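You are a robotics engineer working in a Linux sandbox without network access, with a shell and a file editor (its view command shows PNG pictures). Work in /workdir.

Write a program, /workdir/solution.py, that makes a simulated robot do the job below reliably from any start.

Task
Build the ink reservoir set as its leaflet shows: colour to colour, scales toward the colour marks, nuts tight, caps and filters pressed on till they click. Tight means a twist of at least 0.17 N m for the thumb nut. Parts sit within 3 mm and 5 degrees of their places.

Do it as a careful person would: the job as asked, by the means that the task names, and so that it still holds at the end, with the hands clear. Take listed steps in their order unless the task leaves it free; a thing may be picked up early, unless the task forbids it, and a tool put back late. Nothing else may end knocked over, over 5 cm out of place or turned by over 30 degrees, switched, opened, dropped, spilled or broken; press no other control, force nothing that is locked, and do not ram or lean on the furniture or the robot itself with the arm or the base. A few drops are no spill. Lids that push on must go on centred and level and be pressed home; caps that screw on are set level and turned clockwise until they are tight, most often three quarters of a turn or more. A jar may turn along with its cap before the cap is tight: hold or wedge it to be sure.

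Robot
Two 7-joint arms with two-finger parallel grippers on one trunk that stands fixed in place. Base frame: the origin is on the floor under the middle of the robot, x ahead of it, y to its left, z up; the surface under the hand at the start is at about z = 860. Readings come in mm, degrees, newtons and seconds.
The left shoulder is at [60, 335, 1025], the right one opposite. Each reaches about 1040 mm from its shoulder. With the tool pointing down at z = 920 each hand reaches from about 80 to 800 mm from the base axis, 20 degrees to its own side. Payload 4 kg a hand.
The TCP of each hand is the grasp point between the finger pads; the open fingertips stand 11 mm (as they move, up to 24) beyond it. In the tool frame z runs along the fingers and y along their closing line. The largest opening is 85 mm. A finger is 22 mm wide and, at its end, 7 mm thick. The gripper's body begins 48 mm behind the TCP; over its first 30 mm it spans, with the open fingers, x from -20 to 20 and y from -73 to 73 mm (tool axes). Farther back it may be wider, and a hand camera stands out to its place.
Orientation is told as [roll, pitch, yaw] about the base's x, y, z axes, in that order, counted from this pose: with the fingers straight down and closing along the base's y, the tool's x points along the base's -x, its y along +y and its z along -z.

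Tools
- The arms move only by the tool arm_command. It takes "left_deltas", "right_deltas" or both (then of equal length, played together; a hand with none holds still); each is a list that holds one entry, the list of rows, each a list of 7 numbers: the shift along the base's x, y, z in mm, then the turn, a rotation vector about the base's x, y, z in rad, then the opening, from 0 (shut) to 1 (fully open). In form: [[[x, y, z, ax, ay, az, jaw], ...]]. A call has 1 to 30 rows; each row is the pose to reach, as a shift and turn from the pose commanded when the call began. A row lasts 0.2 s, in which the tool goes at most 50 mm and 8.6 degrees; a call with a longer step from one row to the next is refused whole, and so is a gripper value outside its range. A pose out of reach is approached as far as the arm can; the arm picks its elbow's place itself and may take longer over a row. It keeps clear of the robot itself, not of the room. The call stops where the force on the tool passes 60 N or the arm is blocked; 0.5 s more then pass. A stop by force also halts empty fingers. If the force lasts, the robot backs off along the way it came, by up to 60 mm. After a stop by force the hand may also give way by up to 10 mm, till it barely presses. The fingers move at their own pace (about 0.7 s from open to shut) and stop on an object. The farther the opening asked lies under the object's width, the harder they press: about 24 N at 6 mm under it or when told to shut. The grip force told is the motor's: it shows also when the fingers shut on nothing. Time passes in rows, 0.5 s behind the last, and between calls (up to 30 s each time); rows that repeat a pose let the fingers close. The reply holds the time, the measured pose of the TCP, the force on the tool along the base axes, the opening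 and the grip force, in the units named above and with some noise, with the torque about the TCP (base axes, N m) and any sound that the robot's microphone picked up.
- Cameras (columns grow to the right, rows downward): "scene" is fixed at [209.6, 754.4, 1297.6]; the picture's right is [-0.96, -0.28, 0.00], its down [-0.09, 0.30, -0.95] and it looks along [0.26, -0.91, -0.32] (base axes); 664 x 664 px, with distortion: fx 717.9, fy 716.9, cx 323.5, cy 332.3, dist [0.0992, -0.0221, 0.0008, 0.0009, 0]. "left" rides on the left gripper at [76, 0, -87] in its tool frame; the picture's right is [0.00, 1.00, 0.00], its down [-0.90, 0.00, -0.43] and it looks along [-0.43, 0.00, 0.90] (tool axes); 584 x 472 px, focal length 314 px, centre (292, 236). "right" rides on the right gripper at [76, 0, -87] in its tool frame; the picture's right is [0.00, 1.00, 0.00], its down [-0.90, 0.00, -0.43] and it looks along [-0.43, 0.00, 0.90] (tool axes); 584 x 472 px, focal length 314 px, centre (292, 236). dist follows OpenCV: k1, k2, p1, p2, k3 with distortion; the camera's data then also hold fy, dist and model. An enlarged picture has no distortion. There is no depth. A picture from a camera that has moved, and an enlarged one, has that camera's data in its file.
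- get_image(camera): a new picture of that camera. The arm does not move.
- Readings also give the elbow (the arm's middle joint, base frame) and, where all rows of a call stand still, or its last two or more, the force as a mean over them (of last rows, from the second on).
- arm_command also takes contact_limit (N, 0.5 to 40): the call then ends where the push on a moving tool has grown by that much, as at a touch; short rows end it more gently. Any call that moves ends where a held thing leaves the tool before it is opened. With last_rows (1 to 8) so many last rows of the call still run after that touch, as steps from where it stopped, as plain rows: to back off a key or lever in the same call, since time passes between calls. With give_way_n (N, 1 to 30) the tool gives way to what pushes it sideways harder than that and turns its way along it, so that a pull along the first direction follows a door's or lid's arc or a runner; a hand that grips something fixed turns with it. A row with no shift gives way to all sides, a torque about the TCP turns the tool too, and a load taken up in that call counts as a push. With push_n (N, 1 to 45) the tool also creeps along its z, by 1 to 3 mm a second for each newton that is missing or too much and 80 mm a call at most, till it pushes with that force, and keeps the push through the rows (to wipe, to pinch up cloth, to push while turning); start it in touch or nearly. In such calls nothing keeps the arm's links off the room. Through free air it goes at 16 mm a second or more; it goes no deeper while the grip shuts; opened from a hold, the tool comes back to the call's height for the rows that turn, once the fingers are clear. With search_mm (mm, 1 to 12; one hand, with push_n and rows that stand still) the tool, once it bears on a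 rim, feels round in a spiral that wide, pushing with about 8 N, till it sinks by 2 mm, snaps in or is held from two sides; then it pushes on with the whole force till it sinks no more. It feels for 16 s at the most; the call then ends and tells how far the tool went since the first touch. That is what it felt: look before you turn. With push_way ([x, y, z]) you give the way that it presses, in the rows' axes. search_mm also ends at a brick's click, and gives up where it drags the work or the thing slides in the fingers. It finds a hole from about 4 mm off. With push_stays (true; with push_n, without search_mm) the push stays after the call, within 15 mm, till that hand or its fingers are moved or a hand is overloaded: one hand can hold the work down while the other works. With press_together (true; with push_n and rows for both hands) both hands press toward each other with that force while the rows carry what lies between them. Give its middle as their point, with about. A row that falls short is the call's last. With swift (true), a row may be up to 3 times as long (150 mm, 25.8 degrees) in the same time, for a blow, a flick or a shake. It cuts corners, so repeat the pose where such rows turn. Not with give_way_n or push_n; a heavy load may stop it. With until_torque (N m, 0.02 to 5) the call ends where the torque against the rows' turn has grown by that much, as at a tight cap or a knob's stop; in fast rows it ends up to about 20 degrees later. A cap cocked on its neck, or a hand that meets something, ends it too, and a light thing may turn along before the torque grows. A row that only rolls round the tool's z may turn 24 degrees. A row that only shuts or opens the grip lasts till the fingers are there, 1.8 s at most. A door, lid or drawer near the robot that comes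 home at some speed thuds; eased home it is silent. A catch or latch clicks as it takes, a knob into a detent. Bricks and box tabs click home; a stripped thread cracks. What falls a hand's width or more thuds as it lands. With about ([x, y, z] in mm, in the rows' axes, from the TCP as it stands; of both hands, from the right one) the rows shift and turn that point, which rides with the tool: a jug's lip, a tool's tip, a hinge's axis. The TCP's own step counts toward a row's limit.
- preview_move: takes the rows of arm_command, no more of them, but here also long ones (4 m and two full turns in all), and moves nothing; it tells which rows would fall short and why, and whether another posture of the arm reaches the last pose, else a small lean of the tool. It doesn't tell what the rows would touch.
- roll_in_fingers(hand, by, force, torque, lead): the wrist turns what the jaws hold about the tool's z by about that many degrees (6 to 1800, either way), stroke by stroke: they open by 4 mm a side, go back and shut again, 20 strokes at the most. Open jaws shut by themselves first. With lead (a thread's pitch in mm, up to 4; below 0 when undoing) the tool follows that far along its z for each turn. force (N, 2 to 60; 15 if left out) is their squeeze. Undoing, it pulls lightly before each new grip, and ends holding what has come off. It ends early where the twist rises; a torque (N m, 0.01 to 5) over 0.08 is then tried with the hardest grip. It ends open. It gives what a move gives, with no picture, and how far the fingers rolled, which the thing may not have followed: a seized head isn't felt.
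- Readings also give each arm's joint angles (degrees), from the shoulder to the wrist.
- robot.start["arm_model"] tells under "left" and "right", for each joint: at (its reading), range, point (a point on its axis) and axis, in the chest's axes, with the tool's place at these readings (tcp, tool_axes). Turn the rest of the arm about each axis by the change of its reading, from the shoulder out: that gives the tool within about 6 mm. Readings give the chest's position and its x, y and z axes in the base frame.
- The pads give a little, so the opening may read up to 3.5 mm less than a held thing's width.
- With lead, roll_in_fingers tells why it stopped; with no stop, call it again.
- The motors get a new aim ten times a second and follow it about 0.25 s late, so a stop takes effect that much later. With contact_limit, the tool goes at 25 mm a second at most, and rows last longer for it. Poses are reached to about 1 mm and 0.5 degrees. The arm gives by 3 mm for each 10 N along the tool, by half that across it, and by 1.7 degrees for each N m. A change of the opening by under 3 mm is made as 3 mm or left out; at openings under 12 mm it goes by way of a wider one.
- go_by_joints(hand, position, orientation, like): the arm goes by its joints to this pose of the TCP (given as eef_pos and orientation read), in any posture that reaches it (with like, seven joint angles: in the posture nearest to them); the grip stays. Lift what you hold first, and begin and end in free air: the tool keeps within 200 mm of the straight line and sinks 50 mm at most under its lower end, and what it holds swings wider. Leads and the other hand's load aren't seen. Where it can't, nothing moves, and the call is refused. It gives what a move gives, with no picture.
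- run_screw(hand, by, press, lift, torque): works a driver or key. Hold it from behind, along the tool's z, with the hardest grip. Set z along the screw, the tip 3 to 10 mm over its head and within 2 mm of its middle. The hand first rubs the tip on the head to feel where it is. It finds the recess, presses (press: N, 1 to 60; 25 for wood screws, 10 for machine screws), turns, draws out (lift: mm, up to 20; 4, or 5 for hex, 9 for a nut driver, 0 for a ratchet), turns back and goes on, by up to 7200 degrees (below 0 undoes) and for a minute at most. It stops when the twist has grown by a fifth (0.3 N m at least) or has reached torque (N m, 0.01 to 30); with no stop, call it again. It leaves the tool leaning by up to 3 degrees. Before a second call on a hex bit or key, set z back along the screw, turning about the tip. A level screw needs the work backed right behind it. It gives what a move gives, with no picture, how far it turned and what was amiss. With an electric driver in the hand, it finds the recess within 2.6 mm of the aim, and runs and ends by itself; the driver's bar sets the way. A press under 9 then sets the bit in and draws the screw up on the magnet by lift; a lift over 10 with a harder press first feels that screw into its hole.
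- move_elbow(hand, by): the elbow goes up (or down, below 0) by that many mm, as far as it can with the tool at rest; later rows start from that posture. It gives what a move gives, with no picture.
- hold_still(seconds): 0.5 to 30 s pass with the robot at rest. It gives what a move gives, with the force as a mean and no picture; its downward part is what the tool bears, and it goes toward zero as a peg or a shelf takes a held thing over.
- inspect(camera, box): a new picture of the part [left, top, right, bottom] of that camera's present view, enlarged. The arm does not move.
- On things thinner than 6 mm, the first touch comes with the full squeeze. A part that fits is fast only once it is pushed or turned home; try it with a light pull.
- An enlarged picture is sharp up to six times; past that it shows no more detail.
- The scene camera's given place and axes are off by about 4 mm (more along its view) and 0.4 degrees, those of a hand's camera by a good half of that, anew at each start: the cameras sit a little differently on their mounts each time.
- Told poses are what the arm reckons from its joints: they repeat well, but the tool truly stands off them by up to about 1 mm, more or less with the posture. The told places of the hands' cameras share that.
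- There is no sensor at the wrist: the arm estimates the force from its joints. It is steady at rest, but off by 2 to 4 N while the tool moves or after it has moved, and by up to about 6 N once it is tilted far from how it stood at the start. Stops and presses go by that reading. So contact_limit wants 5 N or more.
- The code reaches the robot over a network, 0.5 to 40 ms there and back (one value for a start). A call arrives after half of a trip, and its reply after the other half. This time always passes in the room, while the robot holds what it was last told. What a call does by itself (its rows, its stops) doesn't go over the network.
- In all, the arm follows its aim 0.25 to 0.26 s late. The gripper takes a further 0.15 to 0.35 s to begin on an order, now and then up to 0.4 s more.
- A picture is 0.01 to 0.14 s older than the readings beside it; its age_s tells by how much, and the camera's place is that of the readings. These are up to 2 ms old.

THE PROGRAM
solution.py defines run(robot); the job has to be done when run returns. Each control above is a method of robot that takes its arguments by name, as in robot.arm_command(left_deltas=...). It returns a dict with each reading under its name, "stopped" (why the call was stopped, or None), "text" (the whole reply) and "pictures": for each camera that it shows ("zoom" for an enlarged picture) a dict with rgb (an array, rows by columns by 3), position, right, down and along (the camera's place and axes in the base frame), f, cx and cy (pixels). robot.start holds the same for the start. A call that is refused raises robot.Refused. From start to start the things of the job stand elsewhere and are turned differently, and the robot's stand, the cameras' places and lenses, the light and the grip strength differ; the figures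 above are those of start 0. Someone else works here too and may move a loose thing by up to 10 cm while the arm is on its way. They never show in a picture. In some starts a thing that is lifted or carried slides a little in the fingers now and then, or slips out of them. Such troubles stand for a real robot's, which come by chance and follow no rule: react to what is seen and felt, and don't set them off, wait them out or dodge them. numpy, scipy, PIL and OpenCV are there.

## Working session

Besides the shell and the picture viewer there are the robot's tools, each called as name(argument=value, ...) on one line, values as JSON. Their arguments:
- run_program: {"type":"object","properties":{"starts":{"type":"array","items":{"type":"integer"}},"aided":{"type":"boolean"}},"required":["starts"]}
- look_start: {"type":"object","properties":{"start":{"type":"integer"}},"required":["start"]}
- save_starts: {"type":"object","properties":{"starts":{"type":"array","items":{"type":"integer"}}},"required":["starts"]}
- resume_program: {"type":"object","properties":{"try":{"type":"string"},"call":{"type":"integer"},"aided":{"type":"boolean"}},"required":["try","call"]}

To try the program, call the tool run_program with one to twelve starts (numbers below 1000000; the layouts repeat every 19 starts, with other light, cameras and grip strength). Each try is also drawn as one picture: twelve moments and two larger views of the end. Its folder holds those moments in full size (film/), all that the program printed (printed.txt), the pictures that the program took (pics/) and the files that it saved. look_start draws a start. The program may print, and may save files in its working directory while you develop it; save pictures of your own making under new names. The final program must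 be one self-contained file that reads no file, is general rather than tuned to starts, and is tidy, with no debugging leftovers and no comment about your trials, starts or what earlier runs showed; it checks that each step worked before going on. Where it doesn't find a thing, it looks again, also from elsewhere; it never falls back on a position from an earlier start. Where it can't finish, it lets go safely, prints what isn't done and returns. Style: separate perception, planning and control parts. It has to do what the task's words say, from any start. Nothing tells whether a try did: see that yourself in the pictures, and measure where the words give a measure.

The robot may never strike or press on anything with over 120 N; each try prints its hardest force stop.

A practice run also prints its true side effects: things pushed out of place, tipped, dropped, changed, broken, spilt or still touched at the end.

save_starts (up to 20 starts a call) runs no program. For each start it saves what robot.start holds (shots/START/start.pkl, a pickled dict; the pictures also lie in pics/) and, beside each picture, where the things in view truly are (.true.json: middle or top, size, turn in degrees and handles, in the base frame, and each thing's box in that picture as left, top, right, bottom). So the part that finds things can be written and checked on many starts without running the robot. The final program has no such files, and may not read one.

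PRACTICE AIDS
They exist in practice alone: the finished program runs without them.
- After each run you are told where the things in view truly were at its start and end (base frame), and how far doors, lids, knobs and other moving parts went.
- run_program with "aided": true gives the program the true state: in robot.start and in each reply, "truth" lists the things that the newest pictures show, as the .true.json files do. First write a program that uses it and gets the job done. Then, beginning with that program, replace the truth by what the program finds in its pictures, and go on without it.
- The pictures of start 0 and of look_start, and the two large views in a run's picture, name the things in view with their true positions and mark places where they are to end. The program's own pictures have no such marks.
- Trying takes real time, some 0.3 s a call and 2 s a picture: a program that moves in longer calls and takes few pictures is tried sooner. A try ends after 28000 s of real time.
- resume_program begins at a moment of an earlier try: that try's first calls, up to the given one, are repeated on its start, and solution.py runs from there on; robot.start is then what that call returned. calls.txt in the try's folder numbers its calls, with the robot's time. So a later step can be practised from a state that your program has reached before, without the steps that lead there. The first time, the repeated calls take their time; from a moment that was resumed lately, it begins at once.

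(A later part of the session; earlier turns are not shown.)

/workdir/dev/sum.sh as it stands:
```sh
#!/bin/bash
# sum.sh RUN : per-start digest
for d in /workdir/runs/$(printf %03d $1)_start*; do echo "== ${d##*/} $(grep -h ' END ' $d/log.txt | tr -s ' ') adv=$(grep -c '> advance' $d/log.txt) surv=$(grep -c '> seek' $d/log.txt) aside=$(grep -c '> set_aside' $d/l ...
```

run_program(starts=[59,63,64,65,67,68,69,70,72,73,74,75])

```text
start 59: the program ran to its end; ended at 1662 s after 1015 calls; force stops 0; side effects: none; picture: runs/043_start59/film.png
truly, at the start (base frame, mm): port seal middle [572.0, -237.0, 871.0], turned 176.0 degrees; black reservoir middle [666.0, 85.0, 910.0], turned -96.0 degrees; port seal middle [586.0, -141.0, 871.0], turned 21.0 degrees; blue reservoir middle [556.0, 85.0, 910.0], turned -92.0 degrees; port seal middle [457.0, 38.0, 865.0], turned 70.0 degrees; pink reservoir middle [638.0, 170.0, 910.0], turned 151.0 degrees; port seal middle [562.0, 19.0, 871.0], turned -19.0 degrees; yellow reservoir middle [529.0, 154.0, 910.0], turned -129.0 degrees; strap bar middle [511.0, -100.0, 878.0], turned -90.0 degrees; thumb nut middle [627.0, -347.0, 873.0], turned -90.0 degrees; thumb nut middle [577.0, -386.0, 873.0], turned -90.0 degrees; black filler cap middle [521.0, -382.0, 873.0], turned 92.0 degrees; blue filler cap middle [699.0, -344.0, 873.0], turned 39.0 degrees; pink filler cap middle [590.0, -295.0, 873.0], turned -151.0 degrees; yellow filler cap middle [446.0, -364.0, 867.0], turned 36.0 degrees; black vent filter middle [459.0, -63.0, 870.0], turned -122.0 degrees
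truly, at the end (base frame, mm): black reservoir middle [654.0, -25.0, 915.0], turned -90.0 degrees; blue reservoir middle [655.0, -76.0, 915.0], turned -91.0 degrees; pink reservoir middle [655.0, -125.0, 915.0], turned -90.0 degrees; yellow reservoir middle [653.0, -175.0, 915.0], turned -90.0 degrees; strap bar middle [657.0, -100.0, 947.0], turned -90.0 degrees; thumb nut middle [659.0, 16.0, 958.0], turned -122.0 degrees; thumb nut middle [658.0, -216.0, 958.0], turned -171.0 degrees; black filler cap middle [637.0, -25.0, 950.0], turned 168.0 degrees; blue filler cap middle [638.0, -75.0, 950.0], turned 37.0 degrees; pink filler cap middle [638.0, -125.0, 950.0], turned 180.0 degrees; yellow filler cap middle [637.0, -174.0, 950.0], turned 36.0 degrees; black vent filter middle [674.0, -25.0, 962.0], turned -91.0 degrees; blue vent filter middle [675.0, -76.0, 962.0], turned -22.0 degrees; pink vent filter middle [675.0, -125.0, 962.0], turned -137.0 degrees; yellow vent filter middle [673.0, -175.0, 962.0], turned 71.0 degrees; teal t-shirt middle [608.0, 330.0, 882.0], its own corners (two of the hem, then the upper outer ends) [[557.0, 307.0, 863.0], [612.0, 336.0, 862.0], [640.0, 268.0, 861.0], [564.0, 445.0, 861.0]], the middle of its top edge [653.0, 365.0, 862.0], 22% lying open

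start 63: the program ran to its end; ended at 1627 s after 988 calls; force stops 0; side effects: none; picture: runs/043_start63/film.png
truly, at the start (base frame, mm): port seal middle [409.0, -133.0, 865.0], turned 78.0 degrees; black reservoir middle [616.0, 135.0, 910.0], turned -96.0 degrees; port seal middle [688.0, 37.0, 865.0], turned -152.0 degrees; blue reservoir middle [489.0, 148.0, 910.0], turned -74.0 degrees; port seal middle [561.0, 172.0, 871.0], turned 17.0 degrees; pink reservoir middle [632.0, 209.0, 910.0], turned -43.0 degrees; port seal middle [637.0, -337.0, 871.0], turned -105.0 degrees; yellow reservoir middle [399.0, 198.0, 904.0], turned 177.0 degrees; strap bar middle [461.0, -50.0, 878.0], turned -90.0 degrees; thumb nut middle [555.0, -325.0, 873.0], turned 26.0 degrees; thumb nut middle [595.0, -227.0, 873.0], turned 61.0 degrees; black filler cap middle [499.0, 40.0, 873.0], turned -1.0 degrees; blue filler cap middle [520.0, -176.0, 873.0], turned -44.0 degrees; pink filler cap middle [450.0, -332.0, 873.0], turned 110.0 degrees; yellow filler cap middle [687.0, -158.0, 867.0], turned 1.0 degrees; black vent filter middle [443.0, -295.0, 876.0], turned -21.0 degrees
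truly, at the end (base frame, mm): black reservoir middle [605.0, 25.0, 915.0], turned -91.0 degrees; blue reservoir middle [604.0, -24.0, 915.0], turned -90.0 degrees; pink reservoir middle [604.0, -74.0, 915.0], turned -90.0 degrees; yellow reservoir middle [605.0, -124.0, 915.0], turned -90.0 degrees; strap bar middle [608.0, -50.0, 947.0], turned -90.0 degrees; thumb nut middle [608.0, -166.0, 958.0], turned -73.0 degrees; thumb nut middle [608.0, 66.0, 958.0], turned 0.0 degrees; black filler cap middle [588.0, 26.0, 950.0], turned -2.0 degrees; blue filler cap middle [588.0, -25.0, 950.0], turned -33.0 degrees; pink filler cap middle [588.0, -74.0, 950.0], turned 21.0 degrees; yellow filler cap middle [588.0, -124.0, 950.0], turned 16.0 degrees; black vent filter middle [625.0, 25.0, 962.0], turned -36.0 degrees; blue vent filter middle [624.0, -24.0, 962.0], turned 90.0 degrees; pink vent filter middle [624.0, -75.0, 962.0], turned 104.0 degrees; yellow vent filter middle [625.0, -124.0, 962.0], turned 130.0 degrees; teal t-shirt middle [558.0, 380.0, 882.0], its own corners (two of the hem, then the upper outer ends) [[507.0, 357.0, 863.0], [562.0, 386.0, 862.0], [590.0, 318.0, 861.0], [514.0, 495.0, 861.0]], the middle of its top edge [603.0, 415.0, 862.0], 22% lying open

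start 64: the program ran to its end; ended at 1673 s after 1029 calls; force stops 0; side effects: none; picture: runs/043_start64/film.png
truly, at the start (base frame, mm): port seal middle [532.0, -78.0, 871.0], turned 131.0 degrees; black reservoir middle [616.0, 135.0, 910.0], turned -96.0 degrees; port seal middle [507.0, -221.0, 871.0], turned -153.0 degrees; blue reservoir middle [525.0, 93.0, 910.0], turned 169.0 degrees; port seal middle [531.0, -173.0, 871.0], turned 72.0 degrees; pink reservoir middle [605.0, 205.0, 910.0], turned -124.0 degrees; port seal middle [567.0, -332.0, 871.0], turned -21.0 degrees; yellow reservoir middle [458.0, 196.0, 910.0], turned -21.0 degrees; strap bar middle [461.0, -50.0, 878.0], turned -90.0 degrees; thumb nut middle [402.0, -244.0, 867.0], turned 89.0 degrees; thumb nut middle [495.0, -331.0, 873.0], turned -90.0 degrees; black filler cap middle [525.0, -28.0, 873.0], turned 82.0 degrees; blue filler cap middle [401.0, -72.0, 867.0], turned -25.0 degrees; pink filler cap middle [691.0, -340.0, 867.0], turned -120.0 degrees; yellow filler cap middle [611.0, -288.0, 873.0], turned 93.0 degrees; black vent filter middle [410.0, 29.0, 870.0], turned 103.0 degrees
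truly, at the end (base frame, mm): black reservoir middle [605.0, 26.0, 915.0], turned -90.0 degrees; blue reservoir middle [604.0, -24.0, 915.0], turned -90.0 degrees; pink reservoir middle [605.0, -75.0, 915.0], turned -90.0 degrees; yellow reservoir middle [605.0, -125.0, 915.0], turned -90.0 degrees; strap bar middle [608.0, -50.0, 947.0], turned -90.0 degrees; thumb nut middle [608.0, -166.0, 958.0], turned 23.0 degrees; thumb nut middle [608.0, 66.0, 958.0], turned -47.0 degrees; black filler cap middle [588.0, 26.0, 950.0], turned 81.0 degrees; blue filler cap middle [587.0, -24.0, 950.0], turned -26.0 degrees; pink filler cap middle [588.0, -75.0, 950.0], turned -120.0 degrees; yellow filler cap middle [588.0, -125.0, 950.0], turned 93.0 degrees; black vent filter middle [625.0, 26.0, 962.0], turned 133.0 degrees; blue vent filter middle [624.0, -24.0, 962.0], turned -143.0 degrees; pink vent filter middle [625.0, -75.0, 962.0], turned 9.0 degrees; yellow vent filter middle [625.0, -125.0, 962.0], turned -116.0 degrees; teal t-shirt middle [558.0, 380.0, 882.0], its own corners (two of the hem, then the upper outer ends) [[507.0, 357.0, 863.0], [562.0, 386.0, 862.0], [590.0, 318.0, 861.0], [514.0, 495.0, 861.0]], the middle of its top edge [603.0, 415.0, 862.0], 22% lying open

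start 65: the program ran to its end; ended at 1723 s after 1115 calls; force stops 0; side effects: none; picture: runs/043_start65/film.png
truly, at the start (base frame, mm): port seal middle [402.0, -160.0, 865.0], turned 127.0 degrees; black reservoir middle [616.0, 135.0, 910.0], turned -96.0 degrees; port seal middle [604.0, -291.0, 871.0], turned -4.0 degrees; blue reservoir middle [506.0, 135.0, 910.0], turned -92.0 degrees; port seal middle [528.0, -328.0, 871.0], turned -7.0 degrees; pink reservoir middle [616.0, 215.0, 910.0], turned -88.0 degrees; port seal middle [583.0, -208.0, 871.0], turned -132.0 degrees; yellow reservoir middle [506.0, 215.0, 910.0], turned -84.0 degrees; strap bar middle [461.0, -50.0, 878.0], turned -90.0 degrees; thumb nut middle [684.0, -323.0, 867.0], turned -103.0 degrees; thumb nut middle [695.0, -83.0, 867.0], turned 103.0 degrees; black filler cap middle [541.0, -280.0, 873.0], turned 140.0 degrees; blue filler cap middle [624.0, -332.0, 873.0], turned 136.0 degrees; pink filler cap middle [407.0, -45.0, 867.0], turned -104.0 degrees; yellow filler cap middle [636.0, -285.0, 873.0], turned -90.0 degrees; black vent filter middle [433.0, -263.0, 876.0], turned 49.0 degrees
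truly, at the end (base frame, mm): black reservoir middle [605.0, 25.0, 915.0], turned -90.0 degrees; blue reservoir middle [604.0, -25.0, 915.0], turned -91.0 degrees; pink reservoir middle [604.0, -74.0, 915.0], turned -90.0 degrees; yellow reservoir middle [605.0, -124.0, 915.0], turned -90.0 degrees; strap bar middle [608.0, -51.0, 947.0], turned -90.0 degrees; thumb nut middle [608.0, 66.0, 958.0], turned -126.0 degrees; thumb nut middle [608.0, -166.0, 958.0], turned 36.0 degrees; black filler cap middle [588.0, 25.0, 950.0], turned 141.0 degrees; blue filler cap middle [588.0, -24.0, 950.0], turned -151.0 degrees; pink filler cap middle [588.0, -74.0, 950.0], turned 133.0 degrees; yellow filler cap middle [588.0, -124.0, 950.0], turned -90.0 degrees; black vent filter middle [625.0, 25.0, 962.0], turned 26.0 degrees; blue vent filter middle [624.0, -25.0, 962.0], turned 178.0 degrees; pink vent filter middle [624.0, -74.0, 962.0], turned -32.0 degrees; yellow vent filter middle [625.0, -124.0, 962.0], turned 54.0 degrees; brown job board middle [546.0, -50.0, 867.0], turned -90.0 degrees

start 67: the program ran to its end; ended at 1637 s after 925 calls; force stops 0; side effects: none; picture: runs/043_start67/film.png
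truly, at the start (base frame, mm): port seal middle [401.0, -145.0, 865.0], turned -81.0 degrees; black reservoir middle [612.0, 148.0, 910.0], turned 0.0 degrees; port seal middle [657.0, 117.0, 871.0], turned -35.0 degrees; blue reservoir middle [490.0, 142.0, 910.0], turned 113.0 degrees; port seal middle [402.0, 74.0, 865.0], turned -2.0 degrees; pink reservoir middle [616.0, 215.0, 910.0], turned -88.0 degrees; port seal middle [688.0, -132.0, 865.0], turned -61.0 degrees; yellow reservoir middle [506.0, 215.0, 910.0], turned -84.0 degrees; strap bar middle [461.0, -50.0, 878.0], turned -90.0 degrees; thumb nut middle [587.0, -209.0, 873.0], turned 114.0 degrees; thumb nut middle [523.0, -87.0, 873.0], turned 138.0 degrees; black filler cap middle [464.0, -234.0, 873.0], turned -100.0 degrees; blue filler cap middle [647.0, -314.0, 873.0], turned -134.0 degrees; pink filler cap middle [533.0, -197.0, 873.0], turned 145.0 degrees; yellow filler cap middle [477.0, -329.0, 873.0], turned 116.0 degrees; black vent filter middle [403.0, -371.0, 870.0], turned 120.0 degrees
truly, at the end (base frame, mm): black reservoir middle [605.0, 26.0, 915.0], turned -89.0 degrees; blue reservoir middle [605.0, -24.0, 915.0], turned -90.0 degrees; port seal middle [604.0, 26.0, 876.0], turned -90.0 degrees; pink reservoir middle [605.0, -74.0, 915.0], turned -90.0 degrees; yellow reservoir middle [604.0, -124.0, 915.0], turned -89.0 degrees; strap bar middle [609.0, -50.0, 947.0], turned -90.0 degrees; thumb nut middle [609.0, 67.0, 958.0], turned 10.0 degrees; thumb nut middle [609.0, -165.0, 958.0], turned -13.0 degrees; black filler cap middle [588.0, 26.0, 950.0], turned -100.0 degrees; blue filler cap middle [589.0, -24.0, 950.0], turned -134.0 degrees; pink filler cap middle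 [588.0, -74.0, 950.0], turned 145.0 degrees; yellow filler cap middle [588.0, -125.0, 950.0], turned 177.0 degrees; black vent filter middle [625.0, 26.0, 962.0], turned -105.0 degrees; blue vent filter middle [625.0, -24.0, 962.0], turned -146.0 degrees; pink vent filter middle [625.0, -74.0, 962.0], turned 22.0 degrees; teal t-shirt middle [558.0, 380.0, 882.0], its own corners (two of the hem, then the upper outer ends) [[507.0, 357.0, 863.0], [562.0, 386.0, 862.0], [590.0, 318.0, 861.0], [514.0, 495.0, 861.0]], the middle of its top edge [603.0, 415.0, 862.0], 22% lying open

start 68: the program ran to its end; ended at 1759 s after 1057 calls; force stops 0; side effects: none; picture: runs/043_start68/film.png
truly, at the start (base frame, mm): port seal middle [643.0, -239.0, 871.0], turned -52.0 degrees; black reservoir middle [518.0, -127.0, 910.0], turned -107.0 degrees; port seal middle [687.0, 29.0, 865.0], turned -39.0 degrees; blue reservoir middle [498.0, 148.0, 910.0], turned 2.0 degrees; port seal middle [688.0, -83.0, 865.0], turned 51.0 degrees; pink reservoir middle [616.0, 215.0, 910.0], turned -88.0 degrees; port seal middle [542.0, 159.0, 871.0], turned 66.0 degrees; yellow reservoir middle [692.0, 120.0, 904.0], turned -180.0 degrees; strap bar middle [461.0, -50.0, 878.0], turned -90.0 degrees; thumb nut middle [650.0, -291.0, 873.0], turned 92.0 degrees; thumb nut middle [510.0, -215.0, 873.0], turned 151.0 degrees; black filler cap middle [455.0, -326.0, 873.0], turned -123.0 degrees; blue filler cap middle [505.0, 78.0, 873.0], turned 142.0 degrees; pink filler cap middle [585.0, -215.0, 873.0], turned 68.0 degrees; yellow filler cap middle [404.0, -265.0, 867.0], turned -18.0 degrees; black vent filter middle [451.0, -278.0, 876.0], turned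 175.0 degrees
truly, at the end (base frame, mm): black reservoir middle [604.0, 26.0, 915.0], turned -90.0 degrees; blue reservoir middle [604.0, -24.0, 915.0], turned -90.0 degrees; pink reservoir middle [605.0, -75.0, 915.0], turned -90.0 degrees; yellow reservoir middle [605.0, -125.0, 915.0], turned -90.0 degrees; strap bar middle [608.0, -50.0, 947.0], turned -90.0 degrees; thumb nut middle [608.0, 67.0, 958.0], turned 70.0 degrees; thumb nut middle [608.0, -165.0, 958.0], turned 129.0 degrees; black filler cap middle [588.0, 26.0, 950.0], turned -94.0 degrees; blue filler cap middle [587.0, -24.0, 950.0], turned -101.0 degrees; pink filler cap middle [588.0, -75.0, 950.0], turned 157.0 degrees; yellow filler cap middle [588.0, -125.0, 950.0], turned -18.0 degrees; black vent filter middle [624.0, 26.0, 962.0], turned -172.0 degrees; blue vent filter middle [624.0, -24.0, 962.0], turned 153.0 degrees; pink vent filter middle [625.0, -75.0, 962.0], turned -26.0 degrees; yellow vent filter middle [625.0, -125.0, 962.0], turned 116.0 degrees; teal t-shirt middle [558.0, 380.0, 882.0], its own corners (two of the hem, then the upper outer ends) [[507.0, 357.0, 863.0], [562.0, 386.0, 862.0], [590.0, 318.0, 861.0], [514.0, 495.0, 861.0]], the middle of its top edge [603.0, 415.0, 862.0], 22% lying open
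Still holding the blue vent filter: the blue vent filter has shifted in the fingers.

start 69: the program ran to its end; ended at 1771 s after 1054 calls; force stops 0; side effects: none; picture: runs/043_start69/film.png
truly, at the start (base frame, mm): port seal middle [741.0, 14.0, 865.0], turned -133.0 degrees; black reservoir middle [626.0, 26.0, 910.0], turned 153.0 degrees; port seal middle [494.0, 146.0, 871.0], turned 123.0 degrees; blue reservoir middle [526.0, 28.0, 910.0], turned 44.0 degrees; port seal middle [731.0, -447.0, 868.0], turned -36.0 degrees; pink reservoir middle [666.0, 115.0, 910.0], turned -88.0 degrees; port seal middle [452.0, -350.0, 865.0], turned 77.0 degrees; yellow reservoir middle [556.0, 115.0, 910.0], turned -84.0 degrees; strap bar middle [511.0, -150.0, 878.0], turned -90.0 degrees; thumb nut middle [740.0, -82.0, 867.0], turned 1.0 degrees; thumb nut middle [451.0, -123.0, 867.0], turned -109.0 degrees; black filler cap middle [592.0, -422.0, 873.0], turned -92.0 degrees; blue filler cap middle [572.0, -286.0, 873.0], turned 89.0 degrees; pink filler cap middle [704.0, -315.0, 873.0], turned -95.0 degrees; yellow filler cap middle [534.0, -350.0, 873.0], turned -13.0 degrees; black vent filter middle [573.0, -253.0, 876.0], turned -97.0 degrees
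truly, at the end (base frame, mm): black reservoir middle [655.0, -74.0, 915.0], turned -90.0 degrees; blue reservoir middle [655.0, -126.0, 915.0], turned -90.0 degrees; pink reservoir middle [655.0, -174.0, 915.0], turned -90.0 degrees; yellow reservoir middle [655.0, -224.0, 915.0], turned -90.0 degrees; strap bar middle [659.0, -149.0, 947.0], turned -90.0 degrees; thumb nut middle [658.0, -266.0, 958.0], turned -156.0 degrees; thumb nut middle [658.0, -34.0, 958.0], turned -161.0 degrees; black filler cap middle [638.0, -74.0, 950.0], turned -47.0 degrees; blue filler cap middle [638.0, -126.0, 950.0], turned 43.0 degrees; pink filler cap middle [638.0, -174.0, 950.0], turned 98.0 degrees; yellow filler cap middle [639.0, -224.0, 950.0], turned -13.0 degrees; black vent filter middle [675.0, -74.0, 962.0], turned -131.0 degrees; blue vent filter middle [675.0, -125.0, 962.0], turned -127.0 degrees; pink vent filter middle [675.0, -174.0, 962.0], turned 116.0 degrees; yellow vent filter middle [675.0, -224.0, 962.0], turned -43.0 degrees; teal t-shirt middle [608.0, 280.0, 882.0], its own corners (two of the hem, then the upper outer ends) [[557.0, 257.0, 863.0], [612.0, 286.0, 862.0], [640.0, 218.0, 861.0], [564.0, 395.0, 861.0]], the middle of its top edge [653.0, 315.0, 862.0], 22% lying open

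start 70: the program ran to its end; ended at 1799 s after 1017 calls; force stops 0; side effects: none; picture: runs/043_start70/film.png
truly, at the start (base frame, mm): port seal middle [732.0, 189.0, 865.0], turned 117.0 degrees; black reservoir middle [666.0, 85.0, 910.0], turned -96.0 degrees; port seal middle [549.0, 25.0, 871.0], turned 119.0 degrees; blue reservoir middle [556.0, 85.0, 910.0], turned -92.0 degrees; port seal middle [514.0, -304.0, 871.0], turned -75.0 degrees; pink reservoir middle [666.0, 165.0, 910.0], turned -88.0 degrees; port seal middle [487.0, -362.0, 871.0], turned -104.0 degrees; yellow reservoir middle [517.0, 161.0, 910.0], turned -61.0 degrees; strap bar middle [511.0, -100.0, 878.0], turned -90.0 degrees; thumb nut middle [631.0, -371.0, 873.0], turned -30.0 degrees; thumb nut middle [554.0, -382.0, 873.0], turned -36.0 degrees; black filler cap middle [700.0, -301.0, 873.0], turned 178.0 degrees; blue filler cap middle [569.0, -33.0, 873.0], turned 2.0 degrees; pink filler cap middle [735.0, -232.0, 867.0], turned -123.0 degrees; yellow filler cap middle [701.0, -394.0, 873.0], turned 20.0 degrees; black vent filter middle [465.0, -272.0, 870.0], turned -134.0 degrees
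truly, at the end (base frame, mm): black reservoir middle [655.0, -25.0, 915.0], turned -90.0 degrees; blue reservoir middle [655.0, -75.0, 915.0], turned -90.0 degrees; pink reservoir middle [654.0, -125.0, 915.0], turned -90.0 degrees; yellow reservoir middle [655.0, -175.0, 915.0], turned -89.0 degrees; strap bar middle [659.0, -101.0, 947.0], turned -90.0 degrees; thumb nut middle [659.0, 16.0, 958.0], turned -57.0 degrees; thumb nut middle [659.0, -216.0, 958.0], turned -92.0 degrees; black filler cap middle [639.0, -25.0, 950.0], turned 177.0 degrees; blue filler cap middle [639.0, -75.0, 950.0], turned 3.0 degrees; pink filler cap middle [638.0, -125.0, 950.0], turned 57.0 degrees; yellow filler cap middle [639.0, -175.0, 950.0], turned 64.0 degrees; black vent filter middle [675.0, -25.0, 962.0], turned -106.0 degrees; blue vent filter middle [675.0, -75.0, 962.0], turned 101.0 degrees; pink vent filter middle [674.0, -125.0, 962.0], turned -7.0 degrees; yellow vent filter middle [675.0, -175.0, 962.0], turned -92.0 degrees; teal t-shirt middle [608.0, 330.0, 882.0], its own corners (two of the hem, then the upper outer ends) [[557.0, 307.0, 863.0], [612.0, 336.0, 862.0], [640.0, 268.0, 861.0], [564.0, 445.0, 861.0]], the middle of its top edge [653.0, 365.0, 862.0], 22% lying open

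start 72: the program ran to its end; ended at 1749 s after 992 calls; force stops 0; side effects: none; picture: runs/043_start72/film.png
truly, at the start (base frame, mm): port seal middle [690.0, 202.0, 865.0], turned 106.0 degrees; black reservoir middle [616.0, 135.0, 910.0], turned -96.0 degrees; port seal middle [403.0, 110.0, 865.0], turned -36.0 degrees; blue reservoir middle [484.0, 132.0, 910.0], turned -116.0 degrees; port seal middle [686.0, -242.0, 865.0], turned 115.0 degrees; pink reservoir middle [616.0, 215.0, 910.0], turned -88.0 degrees; port seal middle [681.0, -177.0, 868.0], turned -130.0 degrees; yellow reservoir middle [506.0, 215.0, 910.0], turned -84.0 degrees; strap bar middle [461.0, -50.0, 878.0], turned -90.0 degrees; thumb nut middle [655.0, -346.0, 873.0], turned -138.0 degrees; thumb nut middle [459.0, -221.0, 873.0], turned -41.0 degrees; black filler cap middle [512.0, 19.0, 873.0], turned 130.0 degrees; blue filler cap middle [565.0, -230.0, 873.0], turned 125.0 degrees; pink filler cap middle [609.0, -306.0, 873.0], turned -102.0 degrees; yellow filler cap middle [534.0, -333.0, 873.0], turned 28.0 degrees; black vent filter middle [678.0, -99.0, 870.0], turned -141.0 degrees
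truly, at the end (base frame, mm): black reservoir middle [605.0, 24.0, 915.0], turned -90.0 degrees; blue reservoir middle [604.0, -26.0, 915.0], turned -90.0 degrees; pink reservoir middle [605.0, -76.0, 915.0], turned -90.0 degrees; yellow reservoir middle [604.0, -124.0, 915.0], turned -90.0 degrees; strap bar middle [608.0, -49.0, 947.0], turned -90.0 degrees; thumb nut middle [608.0, 66.0, 958.0], turned 135.0 degrees; thumb nut middle [608.0, -166.0, 958.0], turned -74.0 degrees; black filler cap middle [589.0, 24.0, 950.0], turned 129.0 degrees; blue filler cap middle [588.0, -26.0, 950.0], turned 124.0 degrees; pink filler cap middle [588.0, -76.0, 950.0], turned 77.0 degrees; yellow filler cap middle [587.0, -124.0, 950.0], turned 103.0 degrees; black vent filter middle [625.0, 24.0, 962.0], turned 99.0 degrees; blue vent filter middle [624.0, -26.0, 962.0], turned 146.0 degrees; pink vent filter middle [625.0, -76.0, 962.0], turned 126.0 degrees; yellow vent filter middle [624.0, -125.0, 962.0], turned -119.0 degrees; teal t-shirt middle [558.0, 380.0, 882.0], its own corners (two of the hem, then the upper outer ends) [[507.0, 357.0, 863.0], [562.0, 386.0, 862.0], [590.0, 318.0, 861.0], [514.0, 495.0, 861.0]], the middle of its top edge [603.0, 415.0, 862.0], 22% lying open

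start 73: the program ran to its end; ended at 1767 s after 1096 calls; force stops 0; side effects: none; picture: runs/043_start73/film.png
truly, at the start (base frame, mm): port seal middle [719.0, -296.0, 871.0], turned 22.0 degrees; black reservoir middle [716.0, 85.0, 910.0], turned -96.0 degrees; port seal middle [618.0, -75.0, 871.0], turned -90.0 degrees; blue reservoir middle [630.0, 78.0, 910.0], turned 98.0 degrees; port seal middle [597.0, -181.0, 871.0], turned 6.0 degrees; pink reservoir middle [716.0, 165.0, 910.0], turned -88.0 degrees; port seal middle [637.0, -189.0, 871.0], turned 158.0 degrees; yellow reservoir middle [613.0, 139.0, 910.0], turned -98.0 degrees; strap bar middle [561.0, -100.0, 878.0], turned -90.0 degrees; thumb nut middle [717.0, -365.0, 873.0], turned 178.0 degrees; thumb nut middle [506.0, -121.0, 867.0], turned 140.0 degrees; black filler cap middle [580.0, -376.0, 873.0], turned -10.0 degrees; blue filler cap middle [620.0, -335.0, 873.0], turned 155.0 degrees; pink filler cap middle [629.0, -143.0, 873.0], turned 147.0 degrees; yellow filler cap middle [665.0, -380.0, 873.0], turned -64.0 degrees; black vent filter middle [782.0, -325.0, 870.0], turned 149.0 degrees
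truly, at the end (base frame, mm): black reservoir middle [705.0, -24.0, 915.0], turned -90.0 degrees; blue reservoir middle [704.0, -75.0, 915.0], turned -90.0 degrees; pink reservoir middle [705.0, -125.0, 915.0], turned -90.0 degrees; yellow reservoir middle [705.0, -175.0, 915.0], turned -90.0 degrees; strap bar middle [708.0, -100.0, 947.0], turned -90.0 degrees; thumb nut middle [708.0, -216.0, 958.0], turned 152.0 degrees; thumb nut middle [708.0, 16.0, 958.0], turned 128.0 degrees; black filler cap middle [689.0, -24.0, 950.0], turned 7.0 degrees; blue filler cap middle [688.0, -75.0, 950.0], turned 156.0 degrees; pink filler cap middle [688.0, -125.0, 950.0], turned 147.0 degrees; yellow filler cap middle [688.0, -175.0, 950.0], turned -4.0 degrees; black vent filter middle [725.0, -24.0, 962.0], turned -167.0 degrees; blue vent filter middle [724.0, -75.0, 962.0], turned 150.0 degrees; pink vent filter middle [725.0, -125.0, 962.0], turned -55.0 degrees; yellow vent filter middle [725.0, -175.0, 962.0], turned 20.0 degrees; teal t-shirt middle [658.0, 330.0, 882.0], its own corners (two of the hem, then the upper outer ends) [[607.0, 307.0, 863.0], [662.0, 336.0, 862.0], [690.0, 268.0, 861.0], [614.0, 445.0, 861.0]], the middle of its top edge [703.0, 365.0, 862.0], 22% lying open

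start 74: the program ran to its end; ended at 2160 s after 1104 calls; force stops 0; side effects: none; picture: runs/043_start74/film.png
truly, at the start (base frame, mm): port seal middle [438.0, 141.0, 871.0], turned 179.0 degrees; black reservoir middle [616.0, 135.0, 910.0], turned -96.0 degrees; port seal middle [409.0, 84.0, 865.0], turned -39.0 degrees; blue reservoir middle [506.0, 135.0, 910.0], turned -92.0 degrees; port seal middle [521.0, 52.0, 871.0], turned 7.0 degrees; pink reservoir middle [635.0, 221.0, 910.0], turned -96.0 degrees; port seal middle [436.0, -252.0, 871.0], turned -107.0 degrees; yellow reservoir middle [506.0, 215.0, 910.0], turned -84.0 degrees; strap bar middle [461.0, -50.0, 878.0], turned -90.0 degrees; thumb nut middle [689.0, -333.0, 867.0], turned -19.0 degrees; thumb nut middle [452.0, -342.0, 873.0], turned -150.0 degrees; black filler cap middle [378.0, -20.0, 867.0], turned 94.0 degrees; blue filler cap middle [687.0, -281.0, 867.0], turned 47.0 degrees; pink filler cap middle [688.0, -96.0, 867.0], turned -111.0 degrees; yellow filler cap middle [653.0, -221.0, 873.0], turned -154.0 degrees; black vent filter middle [499.0, -164.0, 876.0], turned -112.0 degrees
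truly, at the end (base frame, mm): black reservoir middle [604.0, 25.0, 915.0], turned -90.0 degrees; blue reservoir middle [604.0, -24.0, 915.0], turned -90.0 degrees; port seal middle [604.0, 26.0, 876.0], turned -38.0 degrees; pink reservoir middle [603.0, -74.0, 915.0], turned -90.0 degrees; yellow reservoir middle [604.0, -124.0, 915.0], turned -89.0 degrees; strap bar middle [608.0, -49.0, 947.0], turned -90.0 degrees; thumb nut middle [608.0, 67.0, 958.0], turned -68.0 degrees; thumb nut middle [608.0, -165.0, 958.0], turned 146.0 degrees; black filler cap middle [588.0, 25.0, 950.0], turned -3.0 degrees; blue filler cap middle [588.0, -24.0, 950.0], turned -133.0 degrees; pink filler cap middle [587.0, -74.0, 950.0], turned -110.0 degrees; yellow filler cap middle [588.0, -124.0, 950.0], turned -138.0 degrees; black vent filter middle [624.0, 25.0, 962.0], turned -112.0 degrees; blue vent filter middle [624.0, -24.0, 962.0], turned 125.0 degrees; pink vent filter middle [506.0, -265.0, 876.0], turned 43.0 degrees; yellow vent filter middle [629.0, -321.0, 876.0], turned 151.0 degrees
CRASH Traceback (most recent call last):
  File "solution.py", line 2540, in run
    try: _run(Spy(robot))
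         ~~~~^^^^^^^^^^^^
  File "solution.py", line 2444, in run
    builder.build()
    ~~~~~~~~~~~~~^^
  File "solution.py", line 2214, in build
    self.recover()
    ~~~~~~~~~~~~^^
  File "solution.py", line 2526, in recover
    if time.time()-T0>(1200 if 'RESUME' in globals() else 4200): raise RuntimeError('dev time limit')
                                                                 ^^^^^^^^^^^^^^^^^^^^^^^^^^^^^^^^^^^^
RuntimeError: dev time limit

start 75: the program ran to its end; ended at 1910 s after 1021 calls; force stops 4, the hardest at 73 N; side effects: rs cap black is still touched; picture: runs/043_start75/film.png
truly, at the start (base frame, mm): port seal middle [691.0, 171.0, 865.0], turned 26.0 degrees; black reservoir middle [616.0, 135.0, 910.0], turned -96.0 degrees; port seal middle [445.0, 229.0, 871.0], turned -11.0 degrees; blue reservoir middle [511.0, 82.0, 910.0], turned 6.0 degrees; port seal middle [435.0, 147.0, 871.0], turned -74.0 degrees; pink reservoir middle [592.0, 205.0, 910.0], turned 69.0 degrees; port seal middle [534.0, -62.0, 871.0], turned 42.0 degrees; yellow reservoir middle [506.0, 215.0, 910.0], turned -84.0 degrees; strap bar middle [461.0, -50.0, 878.0], turned -90.0 degrees; thumb nut middle [638.0, -299.0, 873.0], turned 49.0 degrees; thumb nut middle [571.0, -219.0, 873.0], turned -152.0 degrees; black filler cap middle [405.0, -374.0, 867.0], turned -176.0 degrees; blue filler cap middle [404.0, -175.0, 867.0], turned -67.0 degrees; pink filler cap middle [616.0, -247.0, 873.0], turned 17.0 degrees; yellow filler cap middle [543.0, -338.0, 873.0], turned 151.0 degrees; black vent filter middle [467.0, -331.0, 876.0], turned -54.0 degrees
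truly, at the end (base frame, mm): black reservoir middle [585.0, -211.0, 928.0], turned -23.0 degrees; blue reservoir middle [632.0, -230.0, 927.0], turned -23.0 degrees; pink reservoir middle [678.0, -249.0, 926.0], turned -23.0 degrees; yellow reservoir middle [724.0, -268.0, 924.0], turned -23.0 degrees; strap bar middle [657.0, -233.0, 958.0], turned -22.0 degrees; thumb nut middle [551.0, -188.0, 972.0], turned 108.0 degrees; thumb nut middle [765.0, -277.0, 966.0], turned -106.0 degrees; black filler cap middle [591.0, 24.0, 986.0], turned -167.0 degrees; blue filler cap middle [628.0, -241.0, 965.0], turned 48.0 degrees; pink filler cap middle [612.0, -256.0, 873.0], turned 21.0 degrees; black vent filter middle [467.0, -331.0, 876.0], turned -54.0 degrees; blue vent filter middle [407.0, -121.0, 870.0], turned -140.0 degrees; pink vent filter middle [500.0, -158.0, 876.0], turned 10.0 degrees; yellow vent filter middle [648.0, -341.0, 876.0], turned -45.0 degrees; brown job board middle [546.0, -50.0, 867.0], turned -90.0 degrees; teal t-shirt middle [558.0, 380.0, 882.0], its own corners (two of the hem, then the upper outer ends) [[507.0, 357.0, 863.0], [562.0, 386.0, 862.0], [590.0, 318.0, 861.0], [514.0, 495.0, 861.0]], the middle of its top edge [603.0, 415.0, 862.0], 22% lying open
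Still holding the blue filler cap: the right arm was stopped in row 5 (right hand): the force on the tool passed its limit at 73 N (the readings are from after the stop); the commanded pose is now the measured one.
Still holding the blue filler cap: the right arm was stopped in row 3 (right hand): the force on the tool passed its limit at 72 N (the readings are from after the stop); the commanded pose is now the measured one.
CRASH Traceback (most recent call last):
  File "solution.py", line 2540, in run
    try: _run(Spy(robot))
         ~~~~^^^^^^^^^^^^
  File "solution.py", line 2444, in run
    builder.build()
    ~~~~~~~~~~~~~^^
  File "solution.py", line 2214, in build
    self.recover()
    ~~~~~~~~~~~~^^
  File "solution.py", line 2526, in recover
    if time.time()-T0>(1200 if 'RESUME' in globals() else 4200): raise RuntimeError('dev time limit')
                                                                 ^^^^^^^^^^^^^^^^^^^^^^^^^^^^^^^^^^^^
RuntimeError: dev time limit
```

```bash
cd /workdir; dev/sum.sh 43 2>&1 | head -150
```

```text
== 043_start59 1015 1662 END real 3611 s adv=22 surv=1 aside=3 press=0
      1 STOP stopped in row 5 (right hand): it sank and bears again, or is held from two sides
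      1 STOP stopped in row 10 (right hand): it sank and bears again, or is held from two sides
== 043_start63  988 1627 END real 3164 s adv=20 surv=1 aside=1 press=0
      2 STOP stopped in row 10 (right hand): it sank and bears again, or is held from two sides
      1 TXT heard: thud
      1 STOP stopped in row 7 (right hand): the held thing left the tool
      1 STOP stopped in row 1 (left hand): the held thing left the tool
      1 PRINT Trying again: the right arm was stopped in row 7 (right hand): the held thing left the tool; the command
== 043_start64 1029 1673 END real 3260 s adv=22 surv=1 aside=0 press=0
      1 STOP stopped in row 5 (right hand): it sank and bears again, or is held from two sides
      1 STOP stopped in row 11 (left hand): the held thing left the tool
      1 PRINT Trying again: the pink vent filter has shifted in the fingers.
      1 PRINT Trying again: the left arm was stopped in row 11 (left hand): the held thing left the tool; the commande
== 043_start65 1115 1723 END real 2974 s adv=24 surv=2 aside=4 press=0
      2 STOP stopped in row 5 (left hand): it sank and bears again, or is held from two sides
      1 STOP stopped in row 9 (right hand): it sank and bears again, or is held from two sides
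      1 STOP stopped in row 6 (right hand): the held thing left the tool
      1 PRINT Trying again: the thumb nut has shifted in the fingers.
      1 PRINT Trying again: the right arm was stopped in row 6 (right hand): the held thing left the tool; the command
      1 PRINT Trying again: the pink filler cap has shifted in the fingers.
== 043_start67  925 1637 END real 3559 s adv=19 surv=0 aside=0 press=0
      2 STOP stopped in row 10 (right hand): it sank and bears again, or is held from two sides
== 043_start68 1057 1758 END real 3702 s adv=23 surv=0 aside=2 press=0
      1 STOP stopped in row 10 (right hand): it sank and bears again, or is held from two sides
      1 PRINT Trying again: the blue vent filter has shifted in the fingers.
      1 PRINT Trying again: the blue filler cap has shifted in the fingers.
      1 PRINT Still holding the blue vent filter: the blue vent filter has shifted in the fingers.
== 043_start69 1054 1771 END real 3966 s adv=21 surv=1 aside=1 press=0
      1 STOP stopped in row 10 (right hand): it sank and bears again, or is held from two sides
      1 PRINT Trying again: the port seal has shifted in the fingers.
      1 PRINT Trying again: the pink filler cap has shifted in the fingers.
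      1 PRINT Trying again: the fingers did not get the thumb nut right.
== 043_start70 1017 1799 END real 3808 s adv=21 surv=0 aside=2 press=0
      1 STOP stopped in row 5 (right hand): it sank and bears again, or is held from two sides
      1 STOP stopped in row 10 (right hand): it sank and bears again, or is held from two sides
== 043_start72  992 1748 END real 3734 s adv=22 surv=1 aside=1 press=0
      1 STOP stopped in row 10 (right hand): it sank and bears again, or is held from two sides
      1 PRINT Trying again: the pink filler cap has shifted in the fingers.
      1 PRINT Trying again: the fingers did not get the port seal right.
== 043_start73 1096 1767 END real 3720 s adv=22 surv=0 aside=2 press=0
      1 STOP stopped in row 5 (right hand): it sank and bears again, or is held from two sides
      1 PRINT Trying again: there is no way to carry the pink reservoir.
== 043_start74 1104 2160 END real 4222 s adv=20 surv=2 aside=3 press=0
      2 STOP stopped in row 5 (right hand): it sank and bears again, or is held from two sides
      1 STOP stopped in row 10 (right hand): it sank and bears again, or is held from two sides
      1 PRINT Trying again: the fingers did not get the port seal right.
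== 043_start75 1021 1910 END real 4231 s adv=20 surv=0 aside=3 press=0
      7 STOP stopped in row 10 (right hand): it sank and bears again, or is held from two sides
      2 TXT heard: pop
      2 PRINT Trying again: there is no way to take the blue filler cap.
      2 PRINT Trying again: the yellow filler cap does not go on.
      2 PRINT Trying again: the black filler cap has shifted in the fingers.
      1 STOP stopped in row 5 (right hand): the force on the tool passed its limit at 73 N (the readings are from afte
```

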